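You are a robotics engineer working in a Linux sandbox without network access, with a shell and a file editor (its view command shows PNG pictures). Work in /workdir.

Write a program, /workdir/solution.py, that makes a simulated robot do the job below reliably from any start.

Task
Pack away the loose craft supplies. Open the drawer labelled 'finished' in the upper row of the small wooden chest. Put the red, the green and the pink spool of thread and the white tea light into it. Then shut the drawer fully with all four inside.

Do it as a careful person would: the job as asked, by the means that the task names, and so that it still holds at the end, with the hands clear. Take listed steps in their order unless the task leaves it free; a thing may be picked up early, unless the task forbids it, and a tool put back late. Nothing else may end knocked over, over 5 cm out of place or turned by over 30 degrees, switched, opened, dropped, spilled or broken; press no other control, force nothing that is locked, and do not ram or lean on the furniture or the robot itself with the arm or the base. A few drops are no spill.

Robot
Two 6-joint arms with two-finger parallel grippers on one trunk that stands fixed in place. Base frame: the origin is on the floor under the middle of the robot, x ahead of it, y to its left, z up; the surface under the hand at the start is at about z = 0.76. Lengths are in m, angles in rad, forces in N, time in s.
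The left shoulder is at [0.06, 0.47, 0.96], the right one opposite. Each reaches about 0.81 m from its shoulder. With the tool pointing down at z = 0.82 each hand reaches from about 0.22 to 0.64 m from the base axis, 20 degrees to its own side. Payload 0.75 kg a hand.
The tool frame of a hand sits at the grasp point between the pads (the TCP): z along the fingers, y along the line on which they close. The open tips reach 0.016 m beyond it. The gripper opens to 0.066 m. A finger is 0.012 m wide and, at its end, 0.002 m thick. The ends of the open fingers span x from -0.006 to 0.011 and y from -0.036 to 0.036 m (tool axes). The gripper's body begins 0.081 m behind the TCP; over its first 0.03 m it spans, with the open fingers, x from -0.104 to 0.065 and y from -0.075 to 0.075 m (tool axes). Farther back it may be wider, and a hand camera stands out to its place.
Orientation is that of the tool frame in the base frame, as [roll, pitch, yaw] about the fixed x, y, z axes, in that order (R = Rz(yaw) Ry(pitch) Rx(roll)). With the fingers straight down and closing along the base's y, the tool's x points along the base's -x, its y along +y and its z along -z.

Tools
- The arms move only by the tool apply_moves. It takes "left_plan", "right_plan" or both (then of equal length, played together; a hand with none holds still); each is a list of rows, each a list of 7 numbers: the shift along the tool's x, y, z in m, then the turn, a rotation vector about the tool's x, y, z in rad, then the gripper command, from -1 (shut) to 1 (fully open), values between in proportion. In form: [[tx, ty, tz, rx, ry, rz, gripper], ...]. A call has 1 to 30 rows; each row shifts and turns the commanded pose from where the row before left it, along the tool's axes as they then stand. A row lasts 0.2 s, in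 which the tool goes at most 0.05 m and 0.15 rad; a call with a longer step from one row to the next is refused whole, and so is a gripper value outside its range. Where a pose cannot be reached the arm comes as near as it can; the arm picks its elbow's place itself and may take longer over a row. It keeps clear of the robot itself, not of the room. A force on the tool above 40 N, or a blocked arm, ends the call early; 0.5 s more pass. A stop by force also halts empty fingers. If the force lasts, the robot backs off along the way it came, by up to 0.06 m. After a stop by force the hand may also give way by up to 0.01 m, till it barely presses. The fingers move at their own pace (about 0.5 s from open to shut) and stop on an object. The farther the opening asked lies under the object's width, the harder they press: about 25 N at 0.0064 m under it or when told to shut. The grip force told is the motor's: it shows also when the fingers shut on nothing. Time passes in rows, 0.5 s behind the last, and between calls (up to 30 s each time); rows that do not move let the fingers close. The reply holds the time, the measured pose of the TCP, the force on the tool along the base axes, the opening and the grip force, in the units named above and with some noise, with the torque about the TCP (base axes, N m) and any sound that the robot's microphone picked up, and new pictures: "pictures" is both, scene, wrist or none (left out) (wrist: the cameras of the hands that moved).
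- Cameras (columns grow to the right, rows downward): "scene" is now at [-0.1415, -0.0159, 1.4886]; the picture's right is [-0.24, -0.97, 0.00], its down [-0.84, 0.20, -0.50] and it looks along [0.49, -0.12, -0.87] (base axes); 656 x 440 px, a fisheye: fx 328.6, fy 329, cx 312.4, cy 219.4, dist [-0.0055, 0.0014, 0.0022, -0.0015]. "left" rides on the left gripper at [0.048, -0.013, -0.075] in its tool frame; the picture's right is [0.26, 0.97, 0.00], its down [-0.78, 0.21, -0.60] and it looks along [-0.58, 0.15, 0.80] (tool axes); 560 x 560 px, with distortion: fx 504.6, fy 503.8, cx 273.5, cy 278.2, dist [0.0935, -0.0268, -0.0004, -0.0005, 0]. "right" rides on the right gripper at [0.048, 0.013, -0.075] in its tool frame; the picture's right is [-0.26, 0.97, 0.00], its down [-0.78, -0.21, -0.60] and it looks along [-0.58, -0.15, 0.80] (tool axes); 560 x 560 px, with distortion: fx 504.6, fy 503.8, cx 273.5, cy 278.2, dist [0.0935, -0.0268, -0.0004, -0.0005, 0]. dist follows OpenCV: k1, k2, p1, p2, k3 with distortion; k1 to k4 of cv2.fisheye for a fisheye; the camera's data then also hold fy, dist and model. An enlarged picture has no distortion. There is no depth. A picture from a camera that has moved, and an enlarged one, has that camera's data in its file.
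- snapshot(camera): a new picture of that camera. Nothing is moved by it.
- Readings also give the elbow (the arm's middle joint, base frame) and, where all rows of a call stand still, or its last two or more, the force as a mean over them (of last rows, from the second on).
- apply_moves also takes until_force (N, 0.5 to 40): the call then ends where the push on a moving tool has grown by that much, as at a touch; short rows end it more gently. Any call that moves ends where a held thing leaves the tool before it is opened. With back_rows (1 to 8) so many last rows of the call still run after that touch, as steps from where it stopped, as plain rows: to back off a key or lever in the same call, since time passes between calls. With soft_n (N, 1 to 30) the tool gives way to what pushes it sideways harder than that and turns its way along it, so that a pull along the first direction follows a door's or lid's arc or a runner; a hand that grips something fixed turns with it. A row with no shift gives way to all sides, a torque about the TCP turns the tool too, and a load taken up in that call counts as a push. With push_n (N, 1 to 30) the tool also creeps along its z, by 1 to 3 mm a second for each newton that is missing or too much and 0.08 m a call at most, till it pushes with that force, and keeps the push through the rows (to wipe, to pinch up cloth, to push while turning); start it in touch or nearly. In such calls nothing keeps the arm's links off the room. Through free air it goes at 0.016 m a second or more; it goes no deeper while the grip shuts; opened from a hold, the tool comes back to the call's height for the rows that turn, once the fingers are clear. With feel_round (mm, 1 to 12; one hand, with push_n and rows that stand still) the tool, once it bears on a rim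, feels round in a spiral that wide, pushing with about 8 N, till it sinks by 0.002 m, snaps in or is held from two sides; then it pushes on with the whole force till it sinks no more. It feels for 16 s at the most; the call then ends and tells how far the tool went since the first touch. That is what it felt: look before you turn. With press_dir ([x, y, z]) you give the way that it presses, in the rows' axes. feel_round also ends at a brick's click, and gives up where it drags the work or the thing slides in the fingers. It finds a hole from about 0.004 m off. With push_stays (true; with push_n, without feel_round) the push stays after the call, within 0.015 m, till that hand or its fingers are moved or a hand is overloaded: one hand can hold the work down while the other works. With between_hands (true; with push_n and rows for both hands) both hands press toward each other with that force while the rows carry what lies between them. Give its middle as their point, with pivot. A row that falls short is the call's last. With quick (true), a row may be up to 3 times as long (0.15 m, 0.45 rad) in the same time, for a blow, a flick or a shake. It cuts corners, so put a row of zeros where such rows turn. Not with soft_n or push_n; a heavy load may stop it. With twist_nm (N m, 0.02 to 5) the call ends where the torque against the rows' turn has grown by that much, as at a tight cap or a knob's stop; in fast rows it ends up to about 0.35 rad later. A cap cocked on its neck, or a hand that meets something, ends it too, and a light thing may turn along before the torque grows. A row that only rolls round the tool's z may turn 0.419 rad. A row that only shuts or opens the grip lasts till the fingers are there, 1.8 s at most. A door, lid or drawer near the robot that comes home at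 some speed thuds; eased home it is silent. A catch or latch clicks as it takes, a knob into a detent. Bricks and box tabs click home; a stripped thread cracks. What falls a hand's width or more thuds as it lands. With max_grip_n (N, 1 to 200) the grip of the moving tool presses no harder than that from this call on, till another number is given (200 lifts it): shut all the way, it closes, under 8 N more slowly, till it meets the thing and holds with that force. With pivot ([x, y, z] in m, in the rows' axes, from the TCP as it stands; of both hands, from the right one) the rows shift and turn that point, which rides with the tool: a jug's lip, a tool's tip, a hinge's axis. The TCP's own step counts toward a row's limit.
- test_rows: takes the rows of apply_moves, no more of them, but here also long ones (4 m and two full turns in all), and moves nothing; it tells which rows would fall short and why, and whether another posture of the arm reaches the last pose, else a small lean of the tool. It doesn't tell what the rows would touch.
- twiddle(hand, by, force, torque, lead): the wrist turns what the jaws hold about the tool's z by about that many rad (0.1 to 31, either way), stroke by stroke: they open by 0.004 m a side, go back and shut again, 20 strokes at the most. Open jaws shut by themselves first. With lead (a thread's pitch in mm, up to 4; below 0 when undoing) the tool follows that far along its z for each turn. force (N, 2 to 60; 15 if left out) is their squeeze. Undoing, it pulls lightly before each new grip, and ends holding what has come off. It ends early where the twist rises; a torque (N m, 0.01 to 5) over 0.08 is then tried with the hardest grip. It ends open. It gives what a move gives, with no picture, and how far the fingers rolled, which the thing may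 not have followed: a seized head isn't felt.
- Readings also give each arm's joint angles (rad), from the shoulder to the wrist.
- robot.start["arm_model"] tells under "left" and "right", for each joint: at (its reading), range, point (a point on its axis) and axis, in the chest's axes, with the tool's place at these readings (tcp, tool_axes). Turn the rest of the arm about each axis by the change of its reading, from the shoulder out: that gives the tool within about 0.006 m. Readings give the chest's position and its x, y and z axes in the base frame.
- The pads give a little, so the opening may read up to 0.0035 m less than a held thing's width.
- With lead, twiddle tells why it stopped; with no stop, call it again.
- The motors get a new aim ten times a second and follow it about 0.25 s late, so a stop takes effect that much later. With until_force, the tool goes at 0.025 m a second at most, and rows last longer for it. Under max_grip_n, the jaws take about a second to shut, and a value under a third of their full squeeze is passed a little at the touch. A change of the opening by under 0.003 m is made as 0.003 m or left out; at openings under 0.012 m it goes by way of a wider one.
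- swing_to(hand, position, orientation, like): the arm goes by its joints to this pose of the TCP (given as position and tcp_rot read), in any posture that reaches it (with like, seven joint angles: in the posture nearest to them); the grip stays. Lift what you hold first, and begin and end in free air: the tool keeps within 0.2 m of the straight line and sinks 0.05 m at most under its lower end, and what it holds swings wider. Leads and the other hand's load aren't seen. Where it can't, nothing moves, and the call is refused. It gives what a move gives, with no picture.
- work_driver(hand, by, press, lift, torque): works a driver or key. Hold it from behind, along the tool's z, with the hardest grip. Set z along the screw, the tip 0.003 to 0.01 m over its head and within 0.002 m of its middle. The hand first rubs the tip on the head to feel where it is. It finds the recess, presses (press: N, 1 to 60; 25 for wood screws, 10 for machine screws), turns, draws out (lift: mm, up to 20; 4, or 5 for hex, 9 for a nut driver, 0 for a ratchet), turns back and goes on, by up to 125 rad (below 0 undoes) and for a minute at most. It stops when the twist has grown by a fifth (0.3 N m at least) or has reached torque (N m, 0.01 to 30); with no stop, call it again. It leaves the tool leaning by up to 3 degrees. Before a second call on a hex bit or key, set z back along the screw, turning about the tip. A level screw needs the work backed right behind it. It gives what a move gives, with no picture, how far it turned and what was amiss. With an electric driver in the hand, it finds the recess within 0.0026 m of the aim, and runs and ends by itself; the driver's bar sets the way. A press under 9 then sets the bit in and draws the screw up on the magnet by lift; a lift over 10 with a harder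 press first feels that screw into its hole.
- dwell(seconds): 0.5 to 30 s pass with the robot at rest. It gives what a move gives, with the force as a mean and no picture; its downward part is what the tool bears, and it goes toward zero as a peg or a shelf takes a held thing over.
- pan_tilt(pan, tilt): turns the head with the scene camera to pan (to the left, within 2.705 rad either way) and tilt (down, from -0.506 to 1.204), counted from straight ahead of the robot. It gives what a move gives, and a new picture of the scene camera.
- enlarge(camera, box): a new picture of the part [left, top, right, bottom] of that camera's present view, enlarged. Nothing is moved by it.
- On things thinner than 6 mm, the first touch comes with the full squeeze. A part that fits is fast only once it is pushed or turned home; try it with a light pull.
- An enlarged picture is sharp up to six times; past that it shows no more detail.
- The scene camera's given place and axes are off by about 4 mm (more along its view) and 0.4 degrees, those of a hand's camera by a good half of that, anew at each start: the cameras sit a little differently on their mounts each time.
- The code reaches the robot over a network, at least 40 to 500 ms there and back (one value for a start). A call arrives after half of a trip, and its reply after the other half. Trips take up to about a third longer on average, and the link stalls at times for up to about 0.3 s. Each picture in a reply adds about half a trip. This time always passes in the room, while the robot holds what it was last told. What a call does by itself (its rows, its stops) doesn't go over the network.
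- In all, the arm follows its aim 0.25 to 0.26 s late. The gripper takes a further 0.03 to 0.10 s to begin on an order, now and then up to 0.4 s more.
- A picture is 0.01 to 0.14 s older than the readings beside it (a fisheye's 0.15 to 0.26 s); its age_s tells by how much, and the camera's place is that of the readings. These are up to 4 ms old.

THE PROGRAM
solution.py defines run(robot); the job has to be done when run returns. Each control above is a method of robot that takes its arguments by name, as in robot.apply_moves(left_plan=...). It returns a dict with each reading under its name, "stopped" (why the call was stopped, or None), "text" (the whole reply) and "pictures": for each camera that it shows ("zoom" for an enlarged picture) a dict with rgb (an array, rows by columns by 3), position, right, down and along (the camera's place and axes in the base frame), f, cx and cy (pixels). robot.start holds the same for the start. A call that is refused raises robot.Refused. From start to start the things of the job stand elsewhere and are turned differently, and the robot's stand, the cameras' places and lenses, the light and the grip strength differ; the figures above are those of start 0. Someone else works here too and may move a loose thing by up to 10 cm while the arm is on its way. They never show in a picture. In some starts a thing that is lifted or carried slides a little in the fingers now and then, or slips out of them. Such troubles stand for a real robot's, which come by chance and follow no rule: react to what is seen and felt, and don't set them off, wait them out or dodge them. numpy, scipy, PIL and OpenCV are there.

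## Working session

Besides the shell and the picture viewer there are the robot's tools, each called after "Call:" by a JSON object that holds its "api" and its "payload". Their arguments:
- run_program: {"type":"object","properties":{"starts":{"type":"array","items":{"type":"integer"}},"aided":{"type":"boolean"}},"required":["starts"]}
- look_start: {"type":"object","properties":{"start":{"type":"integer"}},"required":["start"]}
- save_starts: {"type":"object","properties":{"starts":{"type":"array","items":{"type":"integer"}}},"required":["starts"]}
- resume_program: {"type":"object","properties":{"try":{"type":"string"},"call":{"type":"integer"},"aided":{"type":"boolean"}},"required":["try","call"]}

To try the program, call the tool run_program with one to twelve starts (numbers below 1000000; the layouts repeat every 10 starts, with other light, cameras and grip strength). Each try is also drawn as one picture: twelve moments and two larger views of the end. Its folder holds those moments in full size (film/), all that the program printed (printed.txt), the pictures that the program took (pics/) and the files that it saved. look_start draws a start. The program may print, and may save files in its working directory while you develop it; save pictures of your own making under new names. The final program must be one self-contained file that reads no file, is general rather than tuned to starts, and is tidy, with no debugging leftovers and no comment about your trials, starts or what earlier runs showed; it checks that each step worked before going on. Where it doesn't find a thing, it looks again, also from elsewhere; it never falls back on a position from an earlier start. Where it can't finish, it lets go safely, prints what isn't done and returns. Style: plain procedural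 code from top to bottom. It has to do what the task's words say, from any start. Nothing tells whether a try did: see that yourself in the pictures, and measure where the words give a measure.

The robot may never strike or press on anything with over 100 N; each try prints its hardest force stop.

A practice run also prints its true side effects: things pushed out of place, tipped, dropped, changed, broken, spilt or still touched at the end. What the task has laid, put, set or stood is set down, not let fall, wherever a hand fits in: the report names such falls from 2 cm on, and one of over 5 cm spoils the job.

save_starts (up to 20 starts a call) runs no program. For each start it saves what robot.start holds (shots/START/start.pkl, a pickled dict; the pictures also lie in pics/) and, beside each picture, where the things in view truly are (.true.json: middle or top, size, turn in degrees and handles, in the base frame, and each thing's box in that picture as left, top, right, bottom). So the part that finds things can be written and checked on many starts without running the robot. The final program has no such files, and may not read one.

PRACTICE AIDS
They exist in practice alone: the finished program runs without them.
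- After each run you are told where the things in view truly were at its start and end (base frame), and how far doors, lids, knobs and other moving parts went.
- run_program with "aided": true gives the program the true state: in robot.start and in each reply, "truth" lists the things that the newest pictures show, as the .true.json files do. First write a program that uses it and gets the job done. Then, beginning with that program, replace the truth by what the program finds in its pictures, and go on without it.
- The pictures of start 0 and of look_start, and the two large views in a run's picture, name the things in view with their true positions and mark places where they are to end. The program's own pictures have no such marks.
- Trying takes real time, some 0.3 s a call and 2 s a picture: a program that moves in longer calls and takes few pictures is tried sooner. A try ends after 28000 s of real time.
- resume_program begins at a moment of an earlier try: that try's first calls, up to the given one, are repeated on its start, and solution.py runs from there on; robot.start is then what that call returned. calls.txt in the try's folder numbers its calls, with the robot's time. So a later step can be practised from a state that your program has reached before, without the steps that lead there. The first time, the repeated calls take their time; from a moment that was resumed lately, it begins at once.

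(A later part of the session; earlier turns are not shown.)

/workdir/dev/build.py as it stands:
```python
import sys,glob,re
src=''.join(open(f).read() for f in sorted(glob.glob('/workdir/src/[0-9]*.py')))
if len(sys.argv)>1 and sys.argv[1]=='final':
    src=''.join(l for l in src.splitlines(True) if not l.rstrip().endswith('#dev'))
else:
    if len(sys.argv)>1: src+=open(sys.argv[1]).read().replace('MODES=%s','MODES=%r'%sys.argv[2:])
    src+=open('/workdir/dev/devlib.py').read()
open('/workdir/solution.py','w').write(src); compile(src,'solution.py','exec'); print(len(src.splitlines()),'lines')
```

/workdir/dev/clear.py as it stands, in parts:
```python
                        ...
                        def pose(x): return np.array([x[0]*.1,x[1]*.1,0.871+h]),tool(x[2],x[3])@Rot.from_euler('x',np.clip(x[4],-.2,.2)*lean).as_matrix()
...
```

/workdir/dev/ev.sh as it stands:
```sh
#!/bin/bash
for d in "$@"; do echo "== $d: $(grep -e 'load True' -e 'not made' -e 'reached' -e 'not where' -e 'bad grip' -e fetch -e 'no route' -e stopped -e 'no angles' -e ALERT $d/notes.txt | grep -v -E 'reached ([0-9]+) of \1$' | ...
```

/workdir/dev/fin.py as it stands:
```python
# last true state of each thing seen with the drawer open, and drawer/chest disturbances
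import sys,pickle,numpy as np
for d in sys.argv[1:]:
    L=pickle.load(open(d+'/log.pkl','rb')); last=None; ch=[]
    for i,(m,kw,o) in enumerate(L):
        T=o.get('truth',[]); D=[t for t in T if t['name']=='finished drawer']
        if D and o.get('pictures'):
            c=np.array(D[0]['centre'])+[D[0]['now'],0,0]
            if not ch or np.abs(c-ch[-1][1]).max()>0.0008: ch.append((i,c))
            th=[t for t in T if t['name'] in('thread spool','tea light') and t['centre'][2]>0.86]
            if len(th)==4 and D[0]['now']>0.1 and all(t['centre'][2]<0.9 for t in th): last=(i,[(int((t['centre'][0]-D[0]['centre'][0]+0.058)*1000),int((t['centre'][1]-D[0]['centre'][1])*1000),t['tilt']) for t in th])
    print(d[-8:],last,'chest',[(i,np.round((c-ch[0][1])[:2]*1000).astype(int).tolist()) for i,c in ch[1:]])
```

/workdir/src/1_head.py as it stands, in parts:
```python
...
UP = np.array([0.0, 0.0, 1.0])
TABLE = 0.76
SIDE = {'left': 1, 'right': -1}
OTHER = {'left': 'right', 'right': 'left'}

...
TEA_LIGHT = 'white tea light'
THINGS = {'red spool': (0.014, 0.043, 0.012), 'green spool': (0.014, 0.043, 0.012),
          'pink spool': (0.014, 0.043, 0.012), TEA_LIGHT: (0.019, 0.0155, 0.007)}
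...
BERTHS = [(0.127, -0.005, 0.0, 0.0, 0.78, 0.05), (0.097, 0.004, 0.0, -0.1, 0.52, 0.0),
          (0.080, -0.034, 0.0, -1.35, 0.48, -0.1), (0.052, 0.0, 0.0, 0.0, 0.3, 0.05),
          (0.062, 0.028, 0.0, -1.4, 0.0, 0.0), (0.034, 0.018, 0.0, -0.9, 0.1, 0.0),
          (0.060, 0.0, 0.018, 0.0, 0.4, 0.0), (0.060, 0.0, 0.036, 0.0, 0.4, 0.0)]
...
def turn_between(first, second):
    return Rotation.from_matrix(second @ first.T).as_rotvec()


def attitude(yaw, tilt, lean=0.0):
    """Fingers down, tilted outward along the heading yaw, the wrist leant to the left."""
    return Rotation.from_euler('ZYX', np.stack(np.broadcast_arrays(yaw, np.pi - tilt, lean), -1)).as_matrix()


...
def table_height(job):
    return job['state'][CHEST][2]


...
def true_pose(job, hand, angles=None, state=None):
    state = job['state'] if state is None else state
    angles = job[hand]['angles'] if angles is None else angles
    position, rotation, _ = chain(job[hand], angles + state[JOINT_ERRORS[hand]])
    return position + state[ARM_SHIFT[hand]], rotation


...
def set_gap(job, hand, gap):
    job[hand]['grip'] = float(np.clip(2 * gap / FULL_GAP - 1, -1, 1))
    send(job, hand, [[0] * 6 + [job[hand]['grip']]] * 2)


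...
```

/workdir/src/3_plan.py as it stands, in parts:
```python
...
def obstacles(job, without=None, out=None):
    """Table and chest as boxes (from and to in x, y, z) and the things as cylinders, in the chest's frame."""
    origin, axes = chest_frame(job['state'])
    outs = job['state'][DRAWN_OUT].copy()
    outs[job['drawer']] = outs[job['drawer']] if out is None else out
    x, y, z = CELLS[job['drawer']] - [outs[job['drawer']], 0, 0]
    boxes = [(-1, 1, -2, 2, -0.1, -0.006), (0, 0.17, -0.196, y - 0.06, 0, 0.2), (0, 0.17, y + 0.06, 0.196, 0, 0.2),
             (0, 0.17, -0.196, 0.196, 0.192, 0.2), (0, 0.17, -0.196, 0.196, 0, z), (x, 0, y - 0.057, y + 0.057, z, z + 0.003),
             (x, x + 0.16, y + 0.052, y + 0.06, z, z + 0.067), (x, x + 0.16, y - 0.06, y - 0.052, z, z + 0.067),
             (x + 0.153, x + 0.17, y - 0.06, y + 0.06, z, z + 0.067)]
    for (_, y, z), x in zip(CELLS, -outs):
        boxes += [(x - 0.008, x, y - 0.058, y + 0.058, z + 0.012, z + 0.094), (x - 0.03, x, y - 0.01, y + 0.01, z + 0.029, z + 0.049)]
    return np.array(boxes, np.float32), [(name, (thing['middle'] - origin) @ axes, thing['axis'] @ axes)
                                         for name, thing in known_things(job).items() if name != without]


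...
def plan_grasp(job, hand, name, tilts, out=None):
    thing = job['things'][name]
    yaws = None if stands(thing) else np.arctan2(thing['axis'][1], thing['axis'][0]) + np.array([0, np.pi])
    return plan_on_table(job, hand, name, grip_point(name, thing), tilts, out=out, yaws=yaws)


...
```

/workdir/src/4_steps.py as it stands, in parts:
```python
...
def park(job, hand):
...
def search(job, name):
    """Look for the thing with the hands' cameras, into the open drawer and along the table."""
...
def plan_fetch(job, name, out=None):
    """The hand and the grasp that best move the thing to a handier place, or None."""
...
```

```bash
cd /workdir; cp -r src keep/src_v4; cat > dev/r.sh <<'E'
#!/bin/bash
# notes of a run between two calls: dev/r.sh run from to [grep -v pattern]
grep -v -e '    survey' -e "${4:-zzzz}" $1/notes.txt | awk -F'[][]' -v a=$2 -v b=$3 '{split($2,c," "); if (c[1]>=a && c[1]<=b) print}' | cut -c1-165
E
chmod +x dev/r.sh; dev/ev.sh runs/018_* | sed 's/ALERT //g' | cut -c1-520; python3 dev/fin.py runs/018_*; dev/r.sh runs/017_start323 120 132 match; dev/r.sh runs/017_start329 32 42 match;  grep -n 'no route' runs/018_start300/notes.txt | head -5
```

```text
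== runs/018_start300: 0:plan drop ['pink ', 'green'];55:load True [12.7  0.  14.1] [-0.8  0.1 -3.6] swing -0.07 31 1.0 0.0244;55:reached 0 of 9;94:drop green [ 0.35 -0.11  0.83] 4 10;98:reached 0 of 7;101:fetch green spool left [ 0.302 -0.056  0.784];106:not where expected green spool 0 0.0017510426489954815;111:fetch green spool left [ 0.302 -0.056  0.784];116:not where expected green spool 0 0.0022673888479423808;121:fetch green spool left [ 0.302 -0.056  0.784];135:load not made out;143:no route [ 0.2882 -0.0085
== runs/018_start302: 0:plan drop ['white', 'green'];97:drop green [0.42 0.05 1.04] 5 12;98:reached 0 of 7;141:fetch white tea light left [0.39  0.089 0.784];173:drop white [0.37 0.15 0.82] 12 17;176:reached 0 of 7;
== runs/018_start304: 0:plan drop ['white', 'pink '];132:drop pink  [0.39 0.27 0.83] 7 16;135:reached 0 of 7;138:fetch pink spool left [0.408 0.19  0.783];149:load not made out;152:load not made out;210:drop white [0.41 0.15 0.99] 0 10;212:reached 0 of 7;215:fetch white tea light left [0.414 0.139 0.782];
== runs/018_start306: 0:plan raise ['white', 'pink '];130:raise in go_down;150:fetch white tea light left [0.487 0.261 0.783];189:raise in go_down;197:no route [0.4728 0.1104 0.9213] [0.3  0.45 1.12];
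== runs/018_start314: 0:plan drop ['green', 'red s'];51:drop red s [0.42 0.01 0.8 ] 2 8;53:load True [12.2  0.  15.4] [ 7.1 -0.1  5.7] swing -0.03 29 1.0 0.027;117:drop green [0.53 0.06 0.95] 0 5;118:reached 3 of 7;139:load True [11.5 -0.  19.1] [-1.7 -0.9 -2.4] swing -0.02 33 1.0 0.0251;150:load True [ 9.8 -0.  16.7] [-2.5  0.7  8.8] swing 0.07 27 0.82 0.0251;150:reached 5 of 7;229:load not made out;
== runs/018_start331: 0:plan raise ['pink ', 'white'];48:fetch red spool right [ 0.472 -0.145  0.801];110:fetch green spool right [ 0.454 -0.092  0.801];169:fetch pink spool left [0.505 0.235 0.801];206:raise in go_down;227:fetch white tea light left [0.402 0.075 0.781];264:raise in go_down;
== runs/018_start337: 0:plan drop ['white', 'green'];21:fetch white tea light left [0.458 0.098 0.783];33:drop white [0.4  0.14 0.81] 0 10;112:drop green [ 0.36 -0.    0.82] 0 14;115:reached 0 of 7;118:fetch green spool left [0.347 0.032 0.783];131:load not made out;134:load not made out;
== runs/018_start338: 0:plan raise ['pink ', 'green'];47:fetch red spool right [ 0.485 -0.175  0.801];57:load True [10.4 -0.  19.2] [ 0.9 -1.3 -4.1] swing -0.04 31 0.91 0.0252;117:fetch green spool right [ 0.306 -0.234  0.801];122:not where expected green spool 1 None;127:fetch green spool right [ 0.255 -0.231  0.801];162:raise in go_down;174:no route [0.5276 0.0711 0.9195] [0.3  0.45 1.12];197:raise in go_down;243:load not made out;
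start300 (265, [(125, -4, 0), (95, 7, 0), (83, -21, 0), (52, -1, 0)]) chest [(35, [0, 1]), (76, [-1, 1]), (272, [0, 1])]
start302 (224, [(135, 2, 0), (105, -22, 90), (98, 15, 0), (54, 0, 0)]) chest [(211, [-1, 0])]
start304 (280, [(123, -6, 0), (92, 12, 0), (81, -29, 0), (52, -3, 0)]) chest [(37, [-1, 1])]
start306 (214, [(126, -5, 0), (96, 8, 0), (69, -22, 0), (38, 8, 0)]) chest []
start314 (250, [(126, -6, 0), (63, -15, 90), (98, 6, 0), (55, 17, 0)]) chest [(234, [-1, 0])]
start331 (295, [(128, -5, 0), (95, 5, 0), (68, -24, 0), (37, 3, 0)]) chest []
start337 (258, [(127, -5, 0), (94, 5, 0), (80, -28, 0), (48, -2, 0)]) chest []
start338 (262, [(126, -5, 0), (87, 9, 0), (74, -28, 0), (45, -1, 0)]) chest []
[121 t=211]    move r [ 0.469 -0.019  0.827] err [-2.5 -0.7 -1.9] rot 0.7 F 23 gap 0.0254 q5 0.955
[122 t=212]   truth load green err [-3.5  3.9  0.5] [-3.2  2.7  3.1] tilt 0 true 1
[122 t=212] load False [13.   0.  15.9] [ 0.1 -0.3 -2.1] swing -0.05 33 1.0 0.0254
[123 t=214]    move r [ 0.354 -0.075  0.886] err [ 1.6 -1.1 -3.5] rot 0.4 F 16 gap 0.0254 q5 0.503
[124 t=217]    move r [ 0.328 -0.09   0.941] err [-0.8 -0.6  1.6] rot 0.8 F 10 gap 0.0252 q5 0.312
[125 t=218]    move r [ 0.386 -0.107  0.884] err [0.6 0.7 2.3] rot 0.5 F 13 gap 0.0252 q5 0.279
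[126 t=220]    move r [ 0.392 -0.037  0.827] err [ 1.2 -0.2  1.4] rot 0.2 F 13 gap 0.0252 q5 0.476
[127 t=221]   truth load green err [-4.6  1.   1.4] [ 1.2  3.  -3.8] tilt 0 true 22
[127 t=221] load True [13.   0.  15.9] [-0.5 -1.7  1.5] swing -0.36 34 1.0 0.0252
[128 t=223]    move r [ 0.401 -0.023  0.844] err [-0.7  0.4 -2.8] rot 0.4 F 8 gap 0.0252 q5 0.353
[129 t=225]    move r [ 0.368 -0.014  0.926] err [-1.4 -1.3 -1. ] rot 0.1 F 10 gap 0.0252 q5 0.394
[130 t=227]    move r [ 0.395 -0.033  0.829] err [1.8 1.2 3.6] rot 0.6 F 18 gap 0.025 q5 0.887
[131 t=228]   truth load green err [-2.8  0.5  2.7] [-2.4  2.5 -1.7] tilt 1 true 4
[131 t=228] load False [12.5 -0.  17.4] [ 0.4 -1.4  0.2] swing 0.0 33 0.97 0.025
[132 t=230]    move r [ 0.395 -0.033  0.807] err [-0.9 -0.2  0.2] rot 0.4 F 6 gap 0.0252 q5 0.84
[ 32 t=52]    move r [0.528 0.009 0.901] err [-1.7 -1.2 -5. ] rot 0.7 F 32 gap 0.04 q5 0.977
[ 33 t=53]    move r [0.528 0.009 0.901] err [1. 1. 6.] rot 0.6 F 14 gap 0.04 q5 0.986
[ 35 t=60] stopped stopped in row 16 (right hand): the held thing left the tool; the commanded pose is now the measured one [-1.5, -1.7, 1.1]
[ 37 t=65]    move r [0.411 0.01  0.915] err [ 2.7 -0.6  2.8] rot 0.5 F 22 gap 0.0 q5 1.028
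[ 38 t=66]    move r [0.411 0.01  0.915] err [ 1.6 -0.6  2.9] rot 0.5 F 9 gap 0.0 q5 1.028
[ 40 t=70]    move r [0.349 0.01  0.916] err [ 0.8 -1.7 -8.9] rot 1.0 F 21 gap 0.04 q5 1.087
[ 42 t=72] front right 71 0.72 look [-0.8 -0.6 -0.5  0.1  0.   0.7] out [120.1   1.2   1.4   0.1  -0.2  -0.3]
179:[143 t=263] no route [ 0.2882 -0.0085  0.8158] [0.3  0.45 1.12]
180:[143 t=263] no route [ 0.2882 -0.0085  0.8158] [0.3  0.45 1.12]
181:[143 t=263] no route [ 0.2882 -0.0085  0.8158] [0.3  0.45 1.12]
182:[143 t=263] no route [ 0.2882 -0.0085  0.8158] [0.3  0.45 1.12]
183:[144 t=281] no route [ 0.2875 -0.0087  0.815 ] [0.3  0.45 1.12]
```

```bash
cd /workdir; dev/r.sh runs/018_start300 100 147 -e 2>/dev/null | grep -v -e match -e front -e truth | cut -c1-130; python3 - <<'E'
import pickle
L=pickle.load(open('/workdir/runs/018_start300/log.pkl','rb'))
for i in (105,106,141,142,143): print(i,L[i][0],[l for l in L[i][2]['text'].split('\n') if not l.startswith(('left_','right_','time','chest','head','truth'))][:3], L[i][2]['left_elbow'],L[i][2]['left_joint angles'])
E
```

```text
[101 t=182]   way green [ 0.092  0.004  0.003 -0.202  0.439  0.074] [ 0.09  0.01  0.08 -0.2   0.48  0.15] [18 16 15 14 13 12  7]
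[101 t=182] fetch green spool left [ 0.302 -0.056  0.784]
[103 t=191]    move l [ 0.228 -0.026  0.841] err [ 4.3  6.  -7.2] rot 1.5 F 14 gap 0.0521 q5 0.707
[105 t=194]    move l [ 0.274 -0.043  0.809] err [-10.6   4.2   7.2] rot 0.6 F 15 gap 0.0521 q5 0.649
[106 t=195]    move l [ 0.274 -0.043  0.809] err [-10.5   3.5   7.8] rot 0.6 F 15 gap 0.0521 q5 0.649
[106 t=195] not where expected green spool 0 0.0017510426489954815
[108 t=198]    move l [ 0.228 -0.026  0.841] err [ 0.3 -0.1 -2. ] rot 0.3 F 17 gap 0.0521 q5 0.703
[109 t=204]    move l [0.3  0.45 1.12] err [ 1.9  2.  -8.4] rot 1.8 F 12 gap 0.0521 q5 1.634
[111 t=204]   way green [ 0.094  0.006  0.001 -0.037  0.457  0.102] [0.09 0.01 0.07 0.01 0.5  0.17] [17 16 15 14 13 11  6]
[111 t=204] fetch green spool left [ 0.302 -0.056  0.784]
[113 t=212]    move l [ 0.228 -0.026  0.841] err [ 3.   3.9 -5.1] rot 1.4 F 15 gap 0.0521 q5 0.719
[115 t=216]    move l [ 0.275 -0.044  0.81 ] err [-12.    6.    7.1] rot 0.6 F 14 gap 0.0521 q5 0.646
[116 t=216]    move l [ 0.275 -0.044  0.81 ] err [-12.1   6.2   6. ] rot 0.7 F 14 gap 0.0521 q5 0.646
[116 t=216] not where expected green spool 0 0.0022673888479423808
[118 t=219]    move l [ 0.228 -0.026  0.841] err [ 1.2  1.5 -2.5] rot 0.6 F 18 gap 0.0521 q5 0.707
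[119 t=225]    move l [0.3  0.45 1.12] err [ 0.   2.4 -8. ] rot 1.8 F 12 gap 0.0521 q5 1.635
[121 t=225]   way green [ 0.091  0.004  0.001 -0.084  0.433  0.117] [ 0.09  0.01  0.07 -0.06  0.48  0.19] [17 16 15 14 13 11  6]
[121 t=225] fetch green spool left [ 0.302 -0.056  0.784]
[123 t=234]    move l [ 0.234 -0.029  0.849] err [ 5.   5.3 -5.8] rot 1.6 F 15 gap 0.0521 q5 0.73
[125 t=237]    move l [ 0.276 -0.044  0.812] err [-1.9 -1.5  0.7] rot 0.6 F 16 gap 0.0521 q5 0.649
[126 t=238]    move l [ 0.276 -0.044  0.812] err [ 0.2 -2.  -0.8] rot 0.4 F 7 gap 0.0521 q5 0.641
[127 t=239]    move l [ 0.276 -0.044  0.812] err [-0.6  3.8 -4.6] rot 0.7 F 19 gap 0.0521 q5 0.646
[128 t=240]    move l [ 0.276 -0.044  0.812] err [ 1.9 -0.4  3.2] rot 0.5 F 8 gap 0.0521 q5 0.663
[130 t=243]    move l [ 0.302 -0.057  0.785] err [-1.5 -1.1  2.4] rot 0.3 F 17 gap 0.0521 q5 0.62
[131 t=243]    move l [ 0.302 -0.057  0.785] err [-0.8 -0.3 -0.9] rot 0.3 F 17 gap 0.0521 q5 0.618
[134 t=250]    move l [ 0.296 -0.056  0.812] err [-1.9  4.4 -4.8] rot 1.0 F 20 gap 0.016 q5 0.649
[135 t=250] load not made out
[136 t=256]    move l [ 0.287 -0.     0.812] err [ 0.8 -8.4  3.8] rot 10.5 F 11 gap 0.016 q5 1.508
[137 t=257]    move l [ 0.287 -0.     0.812] err [ 1.  -8.9  4.3] rot 10.5 F 11 gap 0.016 q5 1.508
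[138 t=258]    move l [ 0.287 -0.     0.812] err [ 0.5 -9.1  4.3] rot 10.5 F 11 gap 0.016 q5 1.508
[139 t=259]    move l [ 0.287 -0.     0.812] err [ 0.4 -8.7  4.4] rot 10.4 F 12 gap 0.016 q5 1.51
[140 t=260]    move l [ 0.288 -0.009  0.806] err [ 0.  0. 10.] rot 0.0 F 12 gap 0.016 q5 1.51
[141 t=260]    move l [ 0.288 -0.009  0.806] err [ 0.  0. 10.] rot 0.0 F 11 gap 0.016 q5 1.51
[141 t=260] touch [0. 0. 0.]
[143 t=263] no route [ 0.2882 -0.0085  0.8158] [0.3  0.45 1.12]
[143 t=263] no route [ 0.2882 -0.0085  0.8158] [0.3  0.45 1.12]
[143 t=263] no route [ 0.2882 -0.0085  0.8158] [0.3  0.45 1.12]
[143 t=263] no route [ 0.2882 -0.0085  0.8158] [0.3  0.45 1.12]
[144 t=281] no route [ 0.2875 -0.0087  0.815 ] [0.3  0.45 1.12]
[144 t=281] no route [ 0.2875 -0.0087  0.815 ] [0.3  0.45 1.12]
[145 t=292]    move l [ 0.24  -0.039  0.901] err [2.2 0.5 6.1] rot 0.4 F 31 gap 0.0399 q5 1.752
[146 t=298]    move l [0.3  0.45 1.12] err [-0.4  0.  -7.1] rot 1.3 F 9 gap 0.0399 q5 1.641
105 apply_moves ["left hand out of reach, approached as far as the arm can: row 6 (row 6: the arm would meet the robot's body; short by 0.007 m and 0.0 rad)", "left joints allow a turn about the tool's z of: [0.0, -0.873]"] [0.097, 0.2408, 1.1599] [1.408, 0.663, 0.0, 1.618, -1.063, 0.649, 1.691]
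106 apply_moves ["left hand out of reach, approached as far as the arm can: row 1 (row 1: the arm would meet the robot's body; short by 0.006 m and 0.0 rad)", "left joints allow a turn about the tool's z of: [0.0, -0.873]"] [0.097, 0.2408, 1.1599] [1.408, 0.663, 0.0, 1.616, -1.063, 0.649, 1.689]
141 apply_moves ["left hand out of reach, approached as far as the arm can: row 1 (row 1: the arm would meet the robot's body; short by 0.005 m and 0.0 rad)", "left joints allow a turn about the tool's z of: [0.175, -3.84]"] [0.1231, 0.1941, 1.0751] [1.347, 0.99, 0.0, 0.916, -0.586, 1.51, -0.883]
142 apply_moves ["left joints allow a turn about the tool's z of: [0.175, -3.84]"] [0.123, 0.193, 1.074] [1.347, 0.991, 0.0, 0.913, -0.588, 1.515, -0.883]
143 apply_moves ["left joints allow a turn about the tool's z of: [0.175, -3.84]"] [0.123, 0.193, 1.074] [1.347, 0.995, 0.0, 0.911, -0.59, 1.515, -0.888]
```

```bash
cd /workdir; grep -l "robot's body" runs/*/log.pkl; python3 - <<'E'
import pickle,glob,re,collections
for d in sorted(glob.glob('/workdir/runs/01[3-8]*/log.pkl')):
    L=pickle.load(open(d,'rb')); hits=[(i,re.search(r'\(row \d+: ([^;]*); short by ([\d.]+) m and ([\d.]+)',o['text'])) for i,(m,k,o) in enumerate(L) if 'out of reach' in o.get('text','')]
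    if hits: print(d[14:26],[(i,m.group(1)[:28],m.group(2),m.group(3)) if m else (i,) for i,m in hits][:5])
E
cat > dev/probe.py <<'E'

def do_job(job):
    rob=job['robot']
    for hand in SIDE: park(job,hand)
    hand='left'
    def rows_to(a,b): return [*map(float,a[1].T@(b[0]-a[0])),*map(float,a[1].T@turn_between(a[1],b[1])),1.0]
    def ok(pose):
        here=true_pose(job,hand); mid=(np.array([pose[0][0],pose[0][1],1.0]),pose[1])
        t=rob.test_rows(left_plan=[rows_to(here,mid),rows_to(mid,pose)])['text']
        return t
    set_gap(job,hand,0.03)
    print(ok((np.array([0.15,0.1,0.7]),attitude(-1.2,0.0)))[:600])
    import re
    for y in (0.0,0.15,0.3,0.45):
        out=[]
        for x in (0.1,0.14,0.17,0.19,0.21,0.23,0.25,0.27,0.3):
            t=ok((np.array([x,y,0.74]),attitude(-np.pi/2 if y<0.4 else 0,0.0))); m=re.search(r'row 2[^;]*; short by ([\d.]+)',t)
            out.append((x,round(0.74+float(m.group(1)),3) if m else None,'B' if 'body' in t else ''))
        print(y,out)
    job['stowed']=dict(THINGS)
E
python3 dev/build.py dev/probe.py
```

```text
runs/018_start300/log.pkl
018_start300 [(105, 'the arm would meet the robot', '0.007', '0.0'), (106, 'the arm would meet the robot', '0.006', '0.0'), (115, 'the arm would meet the robot', '0.007', '0.0'), (116, 'the arm would meet the robot', '0.008', '0.017'), (136, 'the arm would meet the robot', '0.001', '0.07')]
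1521 lines
```

Call:
{"api": "run_program", "payload": {"starts": [0], "aided": true}}

```text
start 0: the program ran to its end; ended at 9 s after 39 calls; force stops 0; side effects: none; picture: runs/019_start0/film.png
truly, at the start (base frame, m): finished drawer middle [0.612, 0.006, 0.891], slid to 0.0005 (shut 0.0, open 0.12); thread spool middle [0.309, -0.06, 0.781], turned -96.0 degrees; thread spool middle [0.354, -0.112, 0.781], turned -109.0 degrees; thread spool middle [0.374, 0.179, 0.781], turned 6.0 degrees; tea light middle [0.457, 0.264, 0.772], turned -61.0 degrees
truly, at the end (base frame, m): finished drawer middle [0.612, 0.006, 0.891], slid to 0.0005 (shut 0.0, open 0.12); thread spool middle [0.309, -0.06, 0.781], turned -96.0 degrees; thread spool middle [0.354, -0.112, 0.781], turned -109.0 degrees; thread spool middle [0.374, 0.179, 0.781], turned 6.0 degrees; tea light middle [0.457, 0.264, 0.772], turned -61.0 degrees; rings drawer middle [0.61, 0.262, 0.891], slid to 0.0014 (shut 0.0, open 0.12); key ring middle [0.632, 0.282, 0.873], turned -89.0 degrees
truly, parts that move: finished drawer slides from 0 (shut) to 120 (open) mm: 0.5 at the start, 0.5 to 0.5 on the way, 0.5 at the end; rings drawer slides from 0 (shut) to 120 (open) mm: 1.4 at the start, 1.4 to 1.4 on the way, 1.4 at the end
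left hand would fall short: row 2 (row 2: the arm would meet the robot's body; short by 0.151 m and 0.0 rad; no clear posture reaches the last pose from here)
0.0 [(0.1, 0.851, 'B'), (0.14, 0.85, 'B'), (0.17, 0.85, 'B'), (0.19, 0.849, 'B'), (0.21, 0.799, 'B'), (0.23, 0.759, 'B'), (0.25, None, ''), (0.27, None, ''), (0.3, None, '')]
0.15 [(0.1, 0.851, 'B'), (0.14, 0.851, 'B'), (0.17, 0.85, 'B'), (0.19, 0.849, 'B'), (0.21, 0.798, 'B'), (0.23, 0.759, 'B'), (0.25, None, ''), (0.27, None, ''), (0.3, None, '')]
0.3 [(0.1, 0.851, 'B'), (0.14, 0.851, 'B'), (0.17, 0.85, 'B'), (0.19, 0.849, 'B'), (0.21, 0.797, 'B'), (0.23, 0.761, 'B'), (0.25, None, ''), (0.27, None, ''), (0.3, None, '')]
0.45 [(0.1, 0.985, 'B'), (0.14, 0.934, 'B'), (0.17, 0.897, 'B'), (0.19, 0.844, 'B'), (0.21, 0.823, 'B'), (0.23, 0.761, 'B'), (0.25, None, ''), (0.27, None, ''), (0.3, None, '')]
Done: the three spools and the tea light are in the drawer, and it is shut.
```

```bash
cd /workdir; python3 - <<'E'
def sub(f,a,b):
    s=open(f).read(); assert s.count(a)==1,(f,a,s.count(a)); open(f,'w').write(s.replace(a,b))
sub('src/3_plan.py','''"""Table and chest as boxes (from and to in x, y, z) and the things as cylinders, in the chest's frame."""''','''"""Table, trunk and chest as boxes (from and to in x, y, z) and the things as cylinders, in the chest's frame."""''')
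sub('src/3_plan.py',"""    boxes = [(-1, 1, -2, 2, -0.1, -0.006), (0, 0.17, -0.196, y - 0.06, 0, 0.2), (0, 0.17, y + 0.06, 0.196, 0, 0.2),
""","""    boxes = [(-1, 1, -2, 2, -0.1, -0.006), (-1, TRUNK_FRONT - origin[0], -2, 2, 0, TRUNK_TOP - origin[2]),
             (0, 0.17, -0.196, y - 0.06, 0, 0.2), (0, 0.17, y + 0.06, 0.196, 0, 0.2),
""")
sub('src/1_head.py',"TABLE = 0.76\n","TABLE = 0.76\nTRUNK_FRONT, TRUNK_TOP = 0.18, 0.84\n")
E
cat > /tmp/st.py <<'E'
# standing things anywhere: D direct, f fetch, c needs shut drawer, . none
exec(open('/workdir/dev/load.py').read())
J=pickle.load(open('keep/jobs.pkl','rb')); job=J[sys.argv[1]]; job['calibrated']={'left','right'}; job['misses']=0
for x in np.arange(0.52,0.225,-0.04):
    row=[]
    for y in np.arange(0.44,-0.37,-0.05):
        s=''
        for name,b in((list(THINGS)[0],BERTHS[0]),(list(THINGS)[2],BERTHS[2]),(TEA_LIGHT,BERTHS[3])):
            job['things']={name:{'middle':np.array([x,y,table_height(job)+THINGS[name][1]/2]),'axis':UP}}
            if plan_grasp(job,'left',name,b[4]+np.array([0,-0.08,0.08])): s+='D'
            elif plan_fetch(job,name): s+='f'
            elif plan_fetch(job,name,0.0): s+='c'
            else: s+='.'
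        row.append(s)
    print(round(x,2),' '.join(row),flush=True)
E
python3 /tmp/st.py 232; python3 /tmp/st.py 210;  python3 dev/build.py dev/inject.py drop drop drop drop slide
```

```text
0.52 DDD Dff ... Dff Df. Dcc ccc ..c ccc fff fff fff fff fff fff fff fff
0.48 DDD DDD DDf DDf DDf DDf Dfc ccc ccc fff fff fff fff fff fff fff fff
0.44 DDD DDD DDD DDD DDD DDD Dff ccc ccc fff Dff Dff Dff fff fff fff fff
0.4 DDD DDD DDD DDD DDD DDD DDf Dff Dff Dff DDD DDf Dff fff fff fff fff
0.36 DDD DDD DDD DDD DDD DDD DDD DDf DDD DDD DDD DDD DDf Dff fff fff fff
0.32 DDD DDD DDD DDD DDD DDD DDD DDD DDD DDD DDD DDD DDf Dff fff fff fff
0.28 DDD DDD DDD DDD DDD DDD DDD DDD DDD DDD DDD DDD DDD Dff fff fff fff
0.24 ... DD. DDf DDD DDD DDD DDD DDD DDD DDD DDD DDD DDf Dff fff fff ff.
0.52 DDD DDD Dff ... Dff Dff Dff ccc ccc ..c ccc fff fff fff fff fff fff
0.48 DDD DDD DDD DDf DDf DDf DDf Dff ccc ccc fff fff fff fff fff fff fff
0.44 DDD DDD DDD DDD DDD DDD DDD Dff ccc ccc fff Dff fff fff fff fff fff
0.4 DDD DDD DDD DDD DDD DDD DDD DDD Dff Dff Dff DDf Dff fff fff fff fff
0.36 DDD DDD DDD DDD DDD DDD DDD DDD DDD DDD DDD DDD DDf Dff fff fff fff
0.32 DDD DDD DDD DDD DDD DDD DDD DDD DDD DDD DDD DDD DDf Dff fff fff fff
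0.28 DDD DDD DDD DDD DDD DDD DDD DDD DDD DDD DDD DDD DDD Dff fff fff fff
0.24 ... fD. DDf DDD DDD DDD DDD DDD DDD DDD DDD DDD DDf Dff fff fff fff
1552 lines
```

Call:
{"api": "run_program", "payload": {"starts": [340,341,342,343,344,345,346,347,348,349], "aided": true}}

```text
start 340: the program ran to its end; ended at 594 s after 325 calls; force stops 0; side effects: none; picture: runs/020_start340/film.png
truly, at the start (base frame, m): finished drawer middle [0.612, 0.006, 0.891], slid to 0.0005 (shut 0.0, open 0.12); thread spool middle [0.309, -0.06, 0.781], turned -96.0 degrees; thread spool middle [0.354, -0.112, 0.781], turned -109.0 degrees; thread spool middle [0.374, 0.179, 0.781], turned 6.0 degrees; tea light middle [0.457, 0.264, 0.772], turned -61.0 degrees
truly, at the end (base frame, m): finished drawer middle [0.612, 0.006, 0.891], slid to -0.0 (shut 0.0, open 0.12); rings drawer middle [0.61, 0.262, 0.891], slid to 0.0016 (shut 0.0, open 0.12)
truly, parts that move: finished drawer slides from 0 (shut) to 120 (open) mm: 0.5 at the start, -0 to 120 on the way, -0 at the end; circles drawer slides from 0 (shut) to 120 (open) mm: 1 at the start, 1 to 1 on the way, 1 at the end; rings drawer slides from 0 (shut) to 120 (open) mm: 1.4 at the start, 1.4 to 1.6 on the way, 1.6 at the end; domes drawer slides from 0 (shut) to 120 (open) mm: 0 at the start, 0 to 0 on the way, 0 at the end; caps drawer slides from 0 (shut) to 120 (open) mm: 0.2 at the start, 0.2 to 0.3 on the way, 0.3 at the end; magnets drawer slides from 0 (shut) to 120 (open) mm: 0.1 at the start, 0 to 0.1 on the way, 0 at the end
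The red spool slipped out of the fingers.
The pink spool slipped out of the fingers.
Done: the three spools and the tea light are in the drawer, and it is shut.

start 341: the program ran to its end; ended at 929 s after 529 calls; force stops 0; side effects: none; picture: runs/020_start341/film.png
truly, at the start (base frame, m): finished drawer middle [0.612, 0.056, 0.891], slid to 0.0005 (shut 0.0, open 0.12); thread spool middle [0.472, -0.141, 0.781], turned 49.0 degrees; thread spool middle [0.453, -0.089, 0.781], turned -154.0 degrees; thread spool middle [0.507, 0.234, 0.781], turned 72.0 degrees; tea light middle [0.407, 0.075, 0.772], turned 35.0 degrees; circles drawer middle [0.611, 0.184, 0.891], slid to 0.001 (shut 0.0, open 0.12)
truly, at the end (base frame, m): finished drawer middle [0.611, 0.056, 0.891], slid to -0.0 (shut 0.0, open 0.12); thread spool middle [0.319, -0.096, 0.774], turned -53.0 degrees; thread spool middle [0.65, 0.061, 0.893], turned 75.0 degrees; tea light middle [0.625, 0.026, 0.884], turned -16.0 degrees; rings drawer middle [0.61, 0.312, 0.891], slid to 0.0015 (shut 0.0, open 0.12)
truly, parts that move: finished drawer slides from 0 (shut) to 120 (open) mm: 0.5 at the start, 0 to 120 on the way, -0 at the end; circles drawer slides from 0 (shut) to 120 (open) mm: 1 at the start, 1 to 1 on the way, 1 at the end; rings drawer slides from 0 (shut) to 120 (open) mm: 1.4 at the start, 1.4 to 1.5 on the way, 1.5 at the end; domes drawer slides from 0 (shut) to 120 (open) mm: 0 at the start, 0 to 0 on the way, 0 at the end; caps drawer slides from 0 (shut) to 120 (open) mm: 0.2 at the start, 0.2 to 0.2 on the way, 0.2 at the end; magnets drawer slides from 0 (shut) to 120 (open) mm: 0.1 at the start, 0.1 to 0.1 on the way, 0.1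 at the end
The red spool slipped out of the fingers.
The white tea light slipped out of the fingers.
Not finished. Not in the drawer: red spool

start 342: the program ran to its end; ended at 705 s after 396 calls; force stops 0; side effects: thread spool was dropped, not set down; thread spool was let fall 18 cm into its place; picture: runs/020_start342/film.png
truly, at the start (base frame, m): finished drawer middle [0.612, 0.056, 0.891], slid to 0.0005 (shut 0.0, open 0.12); thread spool middle [0.41, -0.063, 0.781], turned 70.0 degrees; thread spool middle [0.4, -0.123, 0.781], turned 76.0 degrees; thread spool middle [0.429, 0.23, 0.781], turned -131.0 degrees; tea light middle [0.389, 0.084, 0.772], turned -12.0 degrees
truly, at the end (base frame, m): finished drawer middle [0.607, 0.058, 0.891], slid to -0.0 (shut 0.0, open 0.12); thread spool middle [0.645, 0.067, 0.893], turned 137.0 degrees; thread spool middle [0.495, 0.119, 0.774], turned -5.0 degrees; tea light middle [0.631, 0.03, 0.884], turned -20.0 degrees; rings drawer middle [0.61, 0.314, 0.891], slid to 0.0014 (shut 0.0, open 0.12)
truly, parts that move: finished drawer slides from 0 (shut) to 120 (open) mm: 0.5 at the start, -0 to 120 on the way, -0 at the end; rings drawer slides from 0 (shut) to 120 (open) mm: 1.4 at the start, 1.4 to 1.4 on the way, 1.4 at the end; circles drawer slides from 0 (shut) to 120 (open) mm: 1 at the start, 1 to 1 on the way, 1 at the end; domes drawer slides from 0 (shut) to 120 (open) mm: 0 at the start, 0 to 0 on the way, 0 at the end; caps drawer slides from 0 (shut) to 120 (open) mm: 0.2 at the start, 0.2 to 0.2 on the way, 0.2 at the end; magnets drawer slides from 0 (shut) to 120 (open) mm: 0.1 at the start, -0 to 0.1 on the way, 0.1 at the end
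The red spool slipped out of the fingers.
The pink spool slipped out of the fingers.
Not finished. Not in the drawer: pink spool

start 343: the program ran to its end; ended at 516 s after 284 calls; force stops 0; side effects: none; picture: runs/020_start343/film.png
truly, at the start (base frame, m): finished drawer middle [0.612, 0.056, 0.891], slid to 0.0005 (shut 0.0, open 0.12); thread spool middle [0.479, -0.083, 0.781], turned -2.0 degrees; thread spool middle [0.464, -0.006, 0.781], turned 64.0 degrees; thread spool middle [0.288, 0.278, 0.781], turned -18.0 degrees; tea light middle [0.355, 0.135, 0.772], turned -138.0 degrees; circles drawer middle [0.611, 0.184, 0.891], slid to 0.001 (shut 0.0, open 0.12)
truly, at the end (base frame, m): finished drawer middle [0.612, 0.056, 0.891], slid to -0.0 (shut 0.0, open 0.12); thread spool middle [0.647, 0.07, 0.893], turned 8.0 degrees; rings drawer middle [0.61, 0.312, 0.891], slid to 0.0014 (shut 0.0, open 0.12)
truly, parts that move: finished drawer slides from 0 (shut) to 120 (open) mm: 0.5 at the start, -0 to 120 on the way, -0 at the end; circles drawer slides from 0 (shut) to 120 (open) mm: 1 at the start, 1 to 1 on the way, 1 at the end; rings drawer slides from 0 (shut) to 120 (open) mm: 1.4 at the start, 1.4 to 1.4 on the way, 1.4 at the end; domes drawer slides from 0 (shut) to 120 (open) mm: 0 at the start, 0 to 0 on the way, 0 at the end; caps drawer slides from 0 (shut) to 120 (open) mm: 0.2 at the start, 0.2 to 0.2 on the way, 0.2 at the end; magnets drawer slides from 0 (shut) to 120 (open) mm: 0.1 at the start, 0.1 to 0.2 on the way, 0.2 at the end
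Done: the three spools and the tea light are in the drawer, and it is shut.

start 344: the program ran to its end; ended at 406 s after 230 calls; force stops 0; side effects: none; picture: runs/020_start344/film.png
truly, at the start (base frame, m): finished drawer middle [0.612, 0.056, 0.891], slid to 0.0005 (shut 0.0, open 0.12); thread spool middle [0.415, 0.012, 0.781], turned 109.0 degrees; thread spool middle [0.337, -0.133, 0.781], turned -171.0 degrees; thread spool middle [0.391, 0.265, 0.781], turned -79.0 degrees; tea light middle [0.337, 0.243, 0.772], turned 170.0 degrees; circles drawer middle [0.611, 0.184, 0.891], slid to 0.001 (shut 0.0, open 0.12)
truly, at the end (base frame, m): finished drawer middle [0.61, 0.056, 0.891], slid to -0.0 (shut 0.0, open 0.12); tea light middle [0.635, 0.032, 0.884], turned 105.0 degrees; rings drawer middle [0.61, 0.312, 0.891], slid to 0.0014 (shut 0.0, open 0.12)
truly, parts that move: finished drawer slides from 0 (shut) to 120 (open) mm: 0.5 at the start, -0 to 120 on the way, -0 at the end; circles drawer slides from 0 (shut) to 120 (open) mm: 1 at the start, 1 to 1 on the way, 1 at the end; rings drawer slides from 0 (shut) to 120 (open) mm: 1.4 at the start, 1.4 to 1.4 on the way, 1.4 at the end; domes drawer slides from 0 (shut) to 120 (open) mm: 0 at the start, 0 to 0.1 on the way, 0.1 at the end; magnets drawer slides from 0 (shut) to 120 (open) mm: 0.1 at the start, 0.1 to 0.3 on the way, 0.3 at the end; caps drawer slides from 0 (shut) to 120 (open) mm: 0.2 at the start, 0.2 to 0.2 on the way, 0.2 at the end
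The red spool slipped out of the fingers.
The white tea light slipped out of the fingers.
Done: the three spools and the tea light are in the drawer, and it is shut.

start 345: the program ran to its end; ended at 490 s after 295 calls; force stops 0; side effects: none; picture: runs/020_start345/film.png
truly, at the start (base frame, m): finished drawer middle [0.612, 0.056, 0.891], slid to 0.0005 (shut 0.0, open 0.12); thread spool middle [0.4, -0.056, 0.781], turned -47.0 degrees; thread spool middle [0.322, -0.132, 0.781], turned 141.0 degrees; thread spool middle [0.302, 0.185, 0.781], turned -115.0 degrees; tea light middle [0.379, 0.174, 0.772], turned -87.0 degrees; circles drawer middle [0.611, 0.184, 0.891], slid to 0.001 (shut 0.0, open 0.12)
truly, at the end (base frame, m): finished drawer middle [0.609, 0.057, 0.891], slid to -0.0 (shut 0.0, open 0.12); rings drawer middle [0.61, 0.313, 0.891], slid to 0.0014 (shut 0.0, open 0.12)
truly, parts that move: finished drawer slides from 0 (shut) to 120 (open) mm: 0.5 at the start, -0 to 120 on the way, -0 at the end; circles drawer slides from 0 (shut) to 120 (open) mm: 1 at the start, 1 to 1 on the way, 1 at the end; rings drawer slides from 0 (shut) to 120 (open) mm: 1.4 at the start, 1.4 to 1.4 on the way, 1.4 at the end; domes drawer slides from 0 (shut) to 120 (open) mm: 0 at the start, 0 to 0 on the way, 0 at the end; caps drawer slides from 0 (shut) to 120 (open) mm: 0.2 at the start, 0.2 to 0.2 on the way, 0.2 at the end; magnets drawer slides from 0 (shut) to 120 (open) mm: 0.1 at the start, 0.1 to 0.1 on the way, 0.1 at the end
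The pink spool slipped out of the fingers.
The white tea light slipped out of the fingers.
Done: the three spools and the tea light are in the drawer, and it is shut.

start 346: the program ran to its end; ended at 373 s after 195 calls; force stops 0; side effects: none; picture: runs/020_start346/film.png
truly, at the start (base frame, m): finished drawer middle [0.612, 0.106, 0.891], slid to 0.0005 (shut 0.0, open 0.12); thread spool middle [0.387, -0.121, 0.781], turned -133.0 degrees; thread spool middle [0.358, 0.094, 0.781], turned 15.0 degrees; thread spool middle [0.449, 0.416, 0.781], turned 76.0 degrees; tea light middle [0.496, 0.262, 0.772], turned -65.0 degrees; circles drawer middle [0.611, 0.234, 0.891], slid to 0.001 (shut 0.0, open 0.12)
truly, at the end (base frame, m): finished drawer middle [0.612, 0.106, 0.891], slid to -0.0 (shut 0.0, open 0.12); thread spool middle [0.613, 0.099, 0.893], turned -88.0 degrees; rings drawer middle [0.61, 0.362, 0.891], slid to 0.0014 (shut 0.0, open 0.12); circles drawer middle [0.611, 0.234, 0.891], slid to 0.001 (shut 0.0, open 0.12)
truly, parts that move: finished drawer slides from 0 (shut) to 120 (open) mm: 0.5 at the start, -0 to 120 on the way, -0 at the end; circles drawer slides from 0 (shut) to 120 (open) mm: 1 at the start, 1 to 1 on the way, 1 at the end; rings drawer slides from 0 (shut) to 120 (open) mm: 1.4 at the start, 1.4 to 1.4 on the way, 1.4 at the end; domes drawer slides from 0 (shut) to 120 (open) mm: 0 at the start, 0 to 0 on the way, 0 at the end; caps drawer slides from 0 (shut) to 120 (open) mm: 0.2 at the start, 0.1 to 0.2 on the way, 0.1 at the end; magnets drawer slides from 0 (shut) to 120 (open) mm: 0.1 at the start, 0.1 to 0.2 on the way, 0.2 at the end
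The red spool slipped out of the fingers.
The green spool slipped out of the fingers.
Done: the three spools and the tea light are in the drawer, and it is shut.

start 347: the program ran to its end; ended at 446 s after 245 calls; force stops 0; side effects: none; picture: runs/020_start347/film.png
truly, at the start (base frame, m): finished drawer middle [0.612, 0.056, 0.891], slid to 0.0005 (shut 0.0, open 0.12); thread spool middle [0.368, -0.184, 0.781], turned -145.0 degrees; thread spool middle [0.366, -0.005, 0.781], turned 149.0 degrees; thread spool middle [0.415, 0.344, 0.781], turned -60.0 degrees; tea light middle [0.457, 0.1, 0.772], turned -164.0 degrees; circles drawer middle [0.611, 0.184, 0.891], slid to 0.001 (shut 0.0, open 0.12)
truly, at the end (base frame, m): finished drawer middle [0.612, 0.056, 0.891], slid to -0.0 (shut 0.0, open 0.12); thread spool middle [0.646, 0.064, 0.893], turned 1.0 degrees; rings drawer middle [0.61, 0.312, 0.891], slid to 0.0014 (shut 0.0, open 0.12)
truly, parts that move: finished drawer slides from 0 (shut) to 120 (open) mm: 0.5 at the start, -0 to 120 on the way, -0 at the end; circles drawer slides from 0 (shut) to 120 (open) mm: 1 at the start, 1 to 1 on the way, 1 at the end; rings drawer slides from 0 (shut) to 120 (open) mm: 1.4 at the start, 1.4 to 1.4 on the way, 1.4 at the end; domes drawer slides from 0 (shut) to 120 (open) mm: 0 at the start, 0 to 0 on the way, 0 at the end; caps drawer slides from 0 (shut) to 120 (open) mm: 0.2 at the start, 0.2 to 0.2 on the way, 0.2 at the end; magnets drawer slides from 0 (shut) to 120 (open) mm: 0.1 at the start, 0.1 to 0.1 on the way, 0.1 at the end
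The red spool slipped out of the fingers.
The white tea light slipped out of the fingers.
Done: the three spools and the tea light are in the drawer, and it is shut.

start 348: the program ran to its end; ended at 688 s after 398 calls; force stops 0; side effects: none; picture: runs/020_start348/film.png
truly, at the start (base frame, m): finished drawer middle [0.612, 0.056, 0.891], slid to 0.0005 (shut 0.0, open 0.12); thread spool middle [0.479, -0.176, 0.781], turned 81.0 degrees; thread spool middle [0.3, -0.235, 0.781], turned -117.0 degrees; thread spool middle [0.364, 0.372, 0.781], turned -110.0 degrees; tea light middle [0.425, 0.195, 0.772], turned -78.0 degrees; circles drawer middle [0.611, 0.184, 0.891], slid to 0.001 (shut 0.0, open 0.12)
truly, at the end (base frame, m): finished drawer middle [0.611, 0.056, 0.891], slid to -0.0 (shut 0.0, open 0.12); tea light middle [0.63, 0.027, 0.884], turned -105.0 degrees; rings drawer middle [0.61, 0.312, 0.891], slid to 0.0014 (shut 0.0, open 0.12)
truly, parts that move: finished drawer slides from 0 (shut) to 120 (open) mm: 0.5 at the start, -0 to 120 on the way, -0 at the end; circles drawer slides from 0 (shut) to 120 (open) mm: 1 at the start, 1 to 1 on the way, 1 at the end; rings drawer slides from 0 (shut) to 120 (open) mm: 1.4 at the start, 1.4 to 1.4 on the way, 1.4 at the end; domes drawer slides from 0 (shut) to 120 (open) mm: 0 at the start, 0 to 0 on the way, 0 at the end; magnets drawer slides from 0 (shut) to 120 (open) mm: 0.1 at the start, 0.1 to 0.1 on the way, 0.1 at the end; caps drawer slides from 0 (shut) to 120 (open) mm: 0.2 at the start, 0.2 to 0.2 on the way, 0.2 at the end
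The red spool slipped out of the fingers.
The pink spool slipped out of the fingers.
Done: the three spools and the tea light are in the drawer, and it is shut.

start 349: the program ran to its end; ended at 561 s after 275 calls; force stops 0; side effects: none; picture: runs/020_start349/film.png
truly, at the start (base frame, m): finished drawer middle [0.612, 0.006, 0.891], slid to 0.0005 (shut 0.0, open 0.12); thread spool middle [0.315, -0.08, 0.781], turned -91.0 degrees; thread spool middle [0.366, -0.266, 0.781], turned 40.0 degrees; thread spool middle [0.322, 0.24, 0.781], turned 158.0 degrees; tea light middle [0.356, 0.005, 0.772], turned 70.0 degrees
truly, at the end (base frame, m): finished drawer middle [0.612, 0.006, 0.891], slid to -0.0 (shut 0.0, open 0.12); rings drawer middle [0.61, 0.262, 0.891], slid to 0.0014 (shut 0.0, open 0.12)
truly, parts that move: finished drawer slides from 0 (shut) to 120 (open) mm: 0.5 at the start, -0 to 120 on the way, -0 at the end; circles drawer slides from 0 (shut) to 120 (open) mm: 1 at the start, 1 to 1 on the way, 1 at the end; rings drawer slides from 0 (shut) to 120 (open) mm: 1.4 at the start, 1.4 to 1.4 on the way, 1.4 at the end; domes drawer slides from 0 (shut) to 120 (open) mm: 0 at the start, 0 to 0 on the way, 0 at the end; magnets drawer slides from 0 (shut) to 120 (open) mm: 0.1 at the start, 0.1 to 0.1 on the way, 0.1 at the end; caps drawer slides from 0 (shut) to 120 (open) mm: 0.2 at the start, 0.2 to 0.2 on the way, 0.2 at the end
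The green spool slipped out of the fingers.
The green spool slipped out of the fingers.
The pink spool slipped out of the fingers.
Done: the three spools and the tea light are in the drawer, and it is shut.
```

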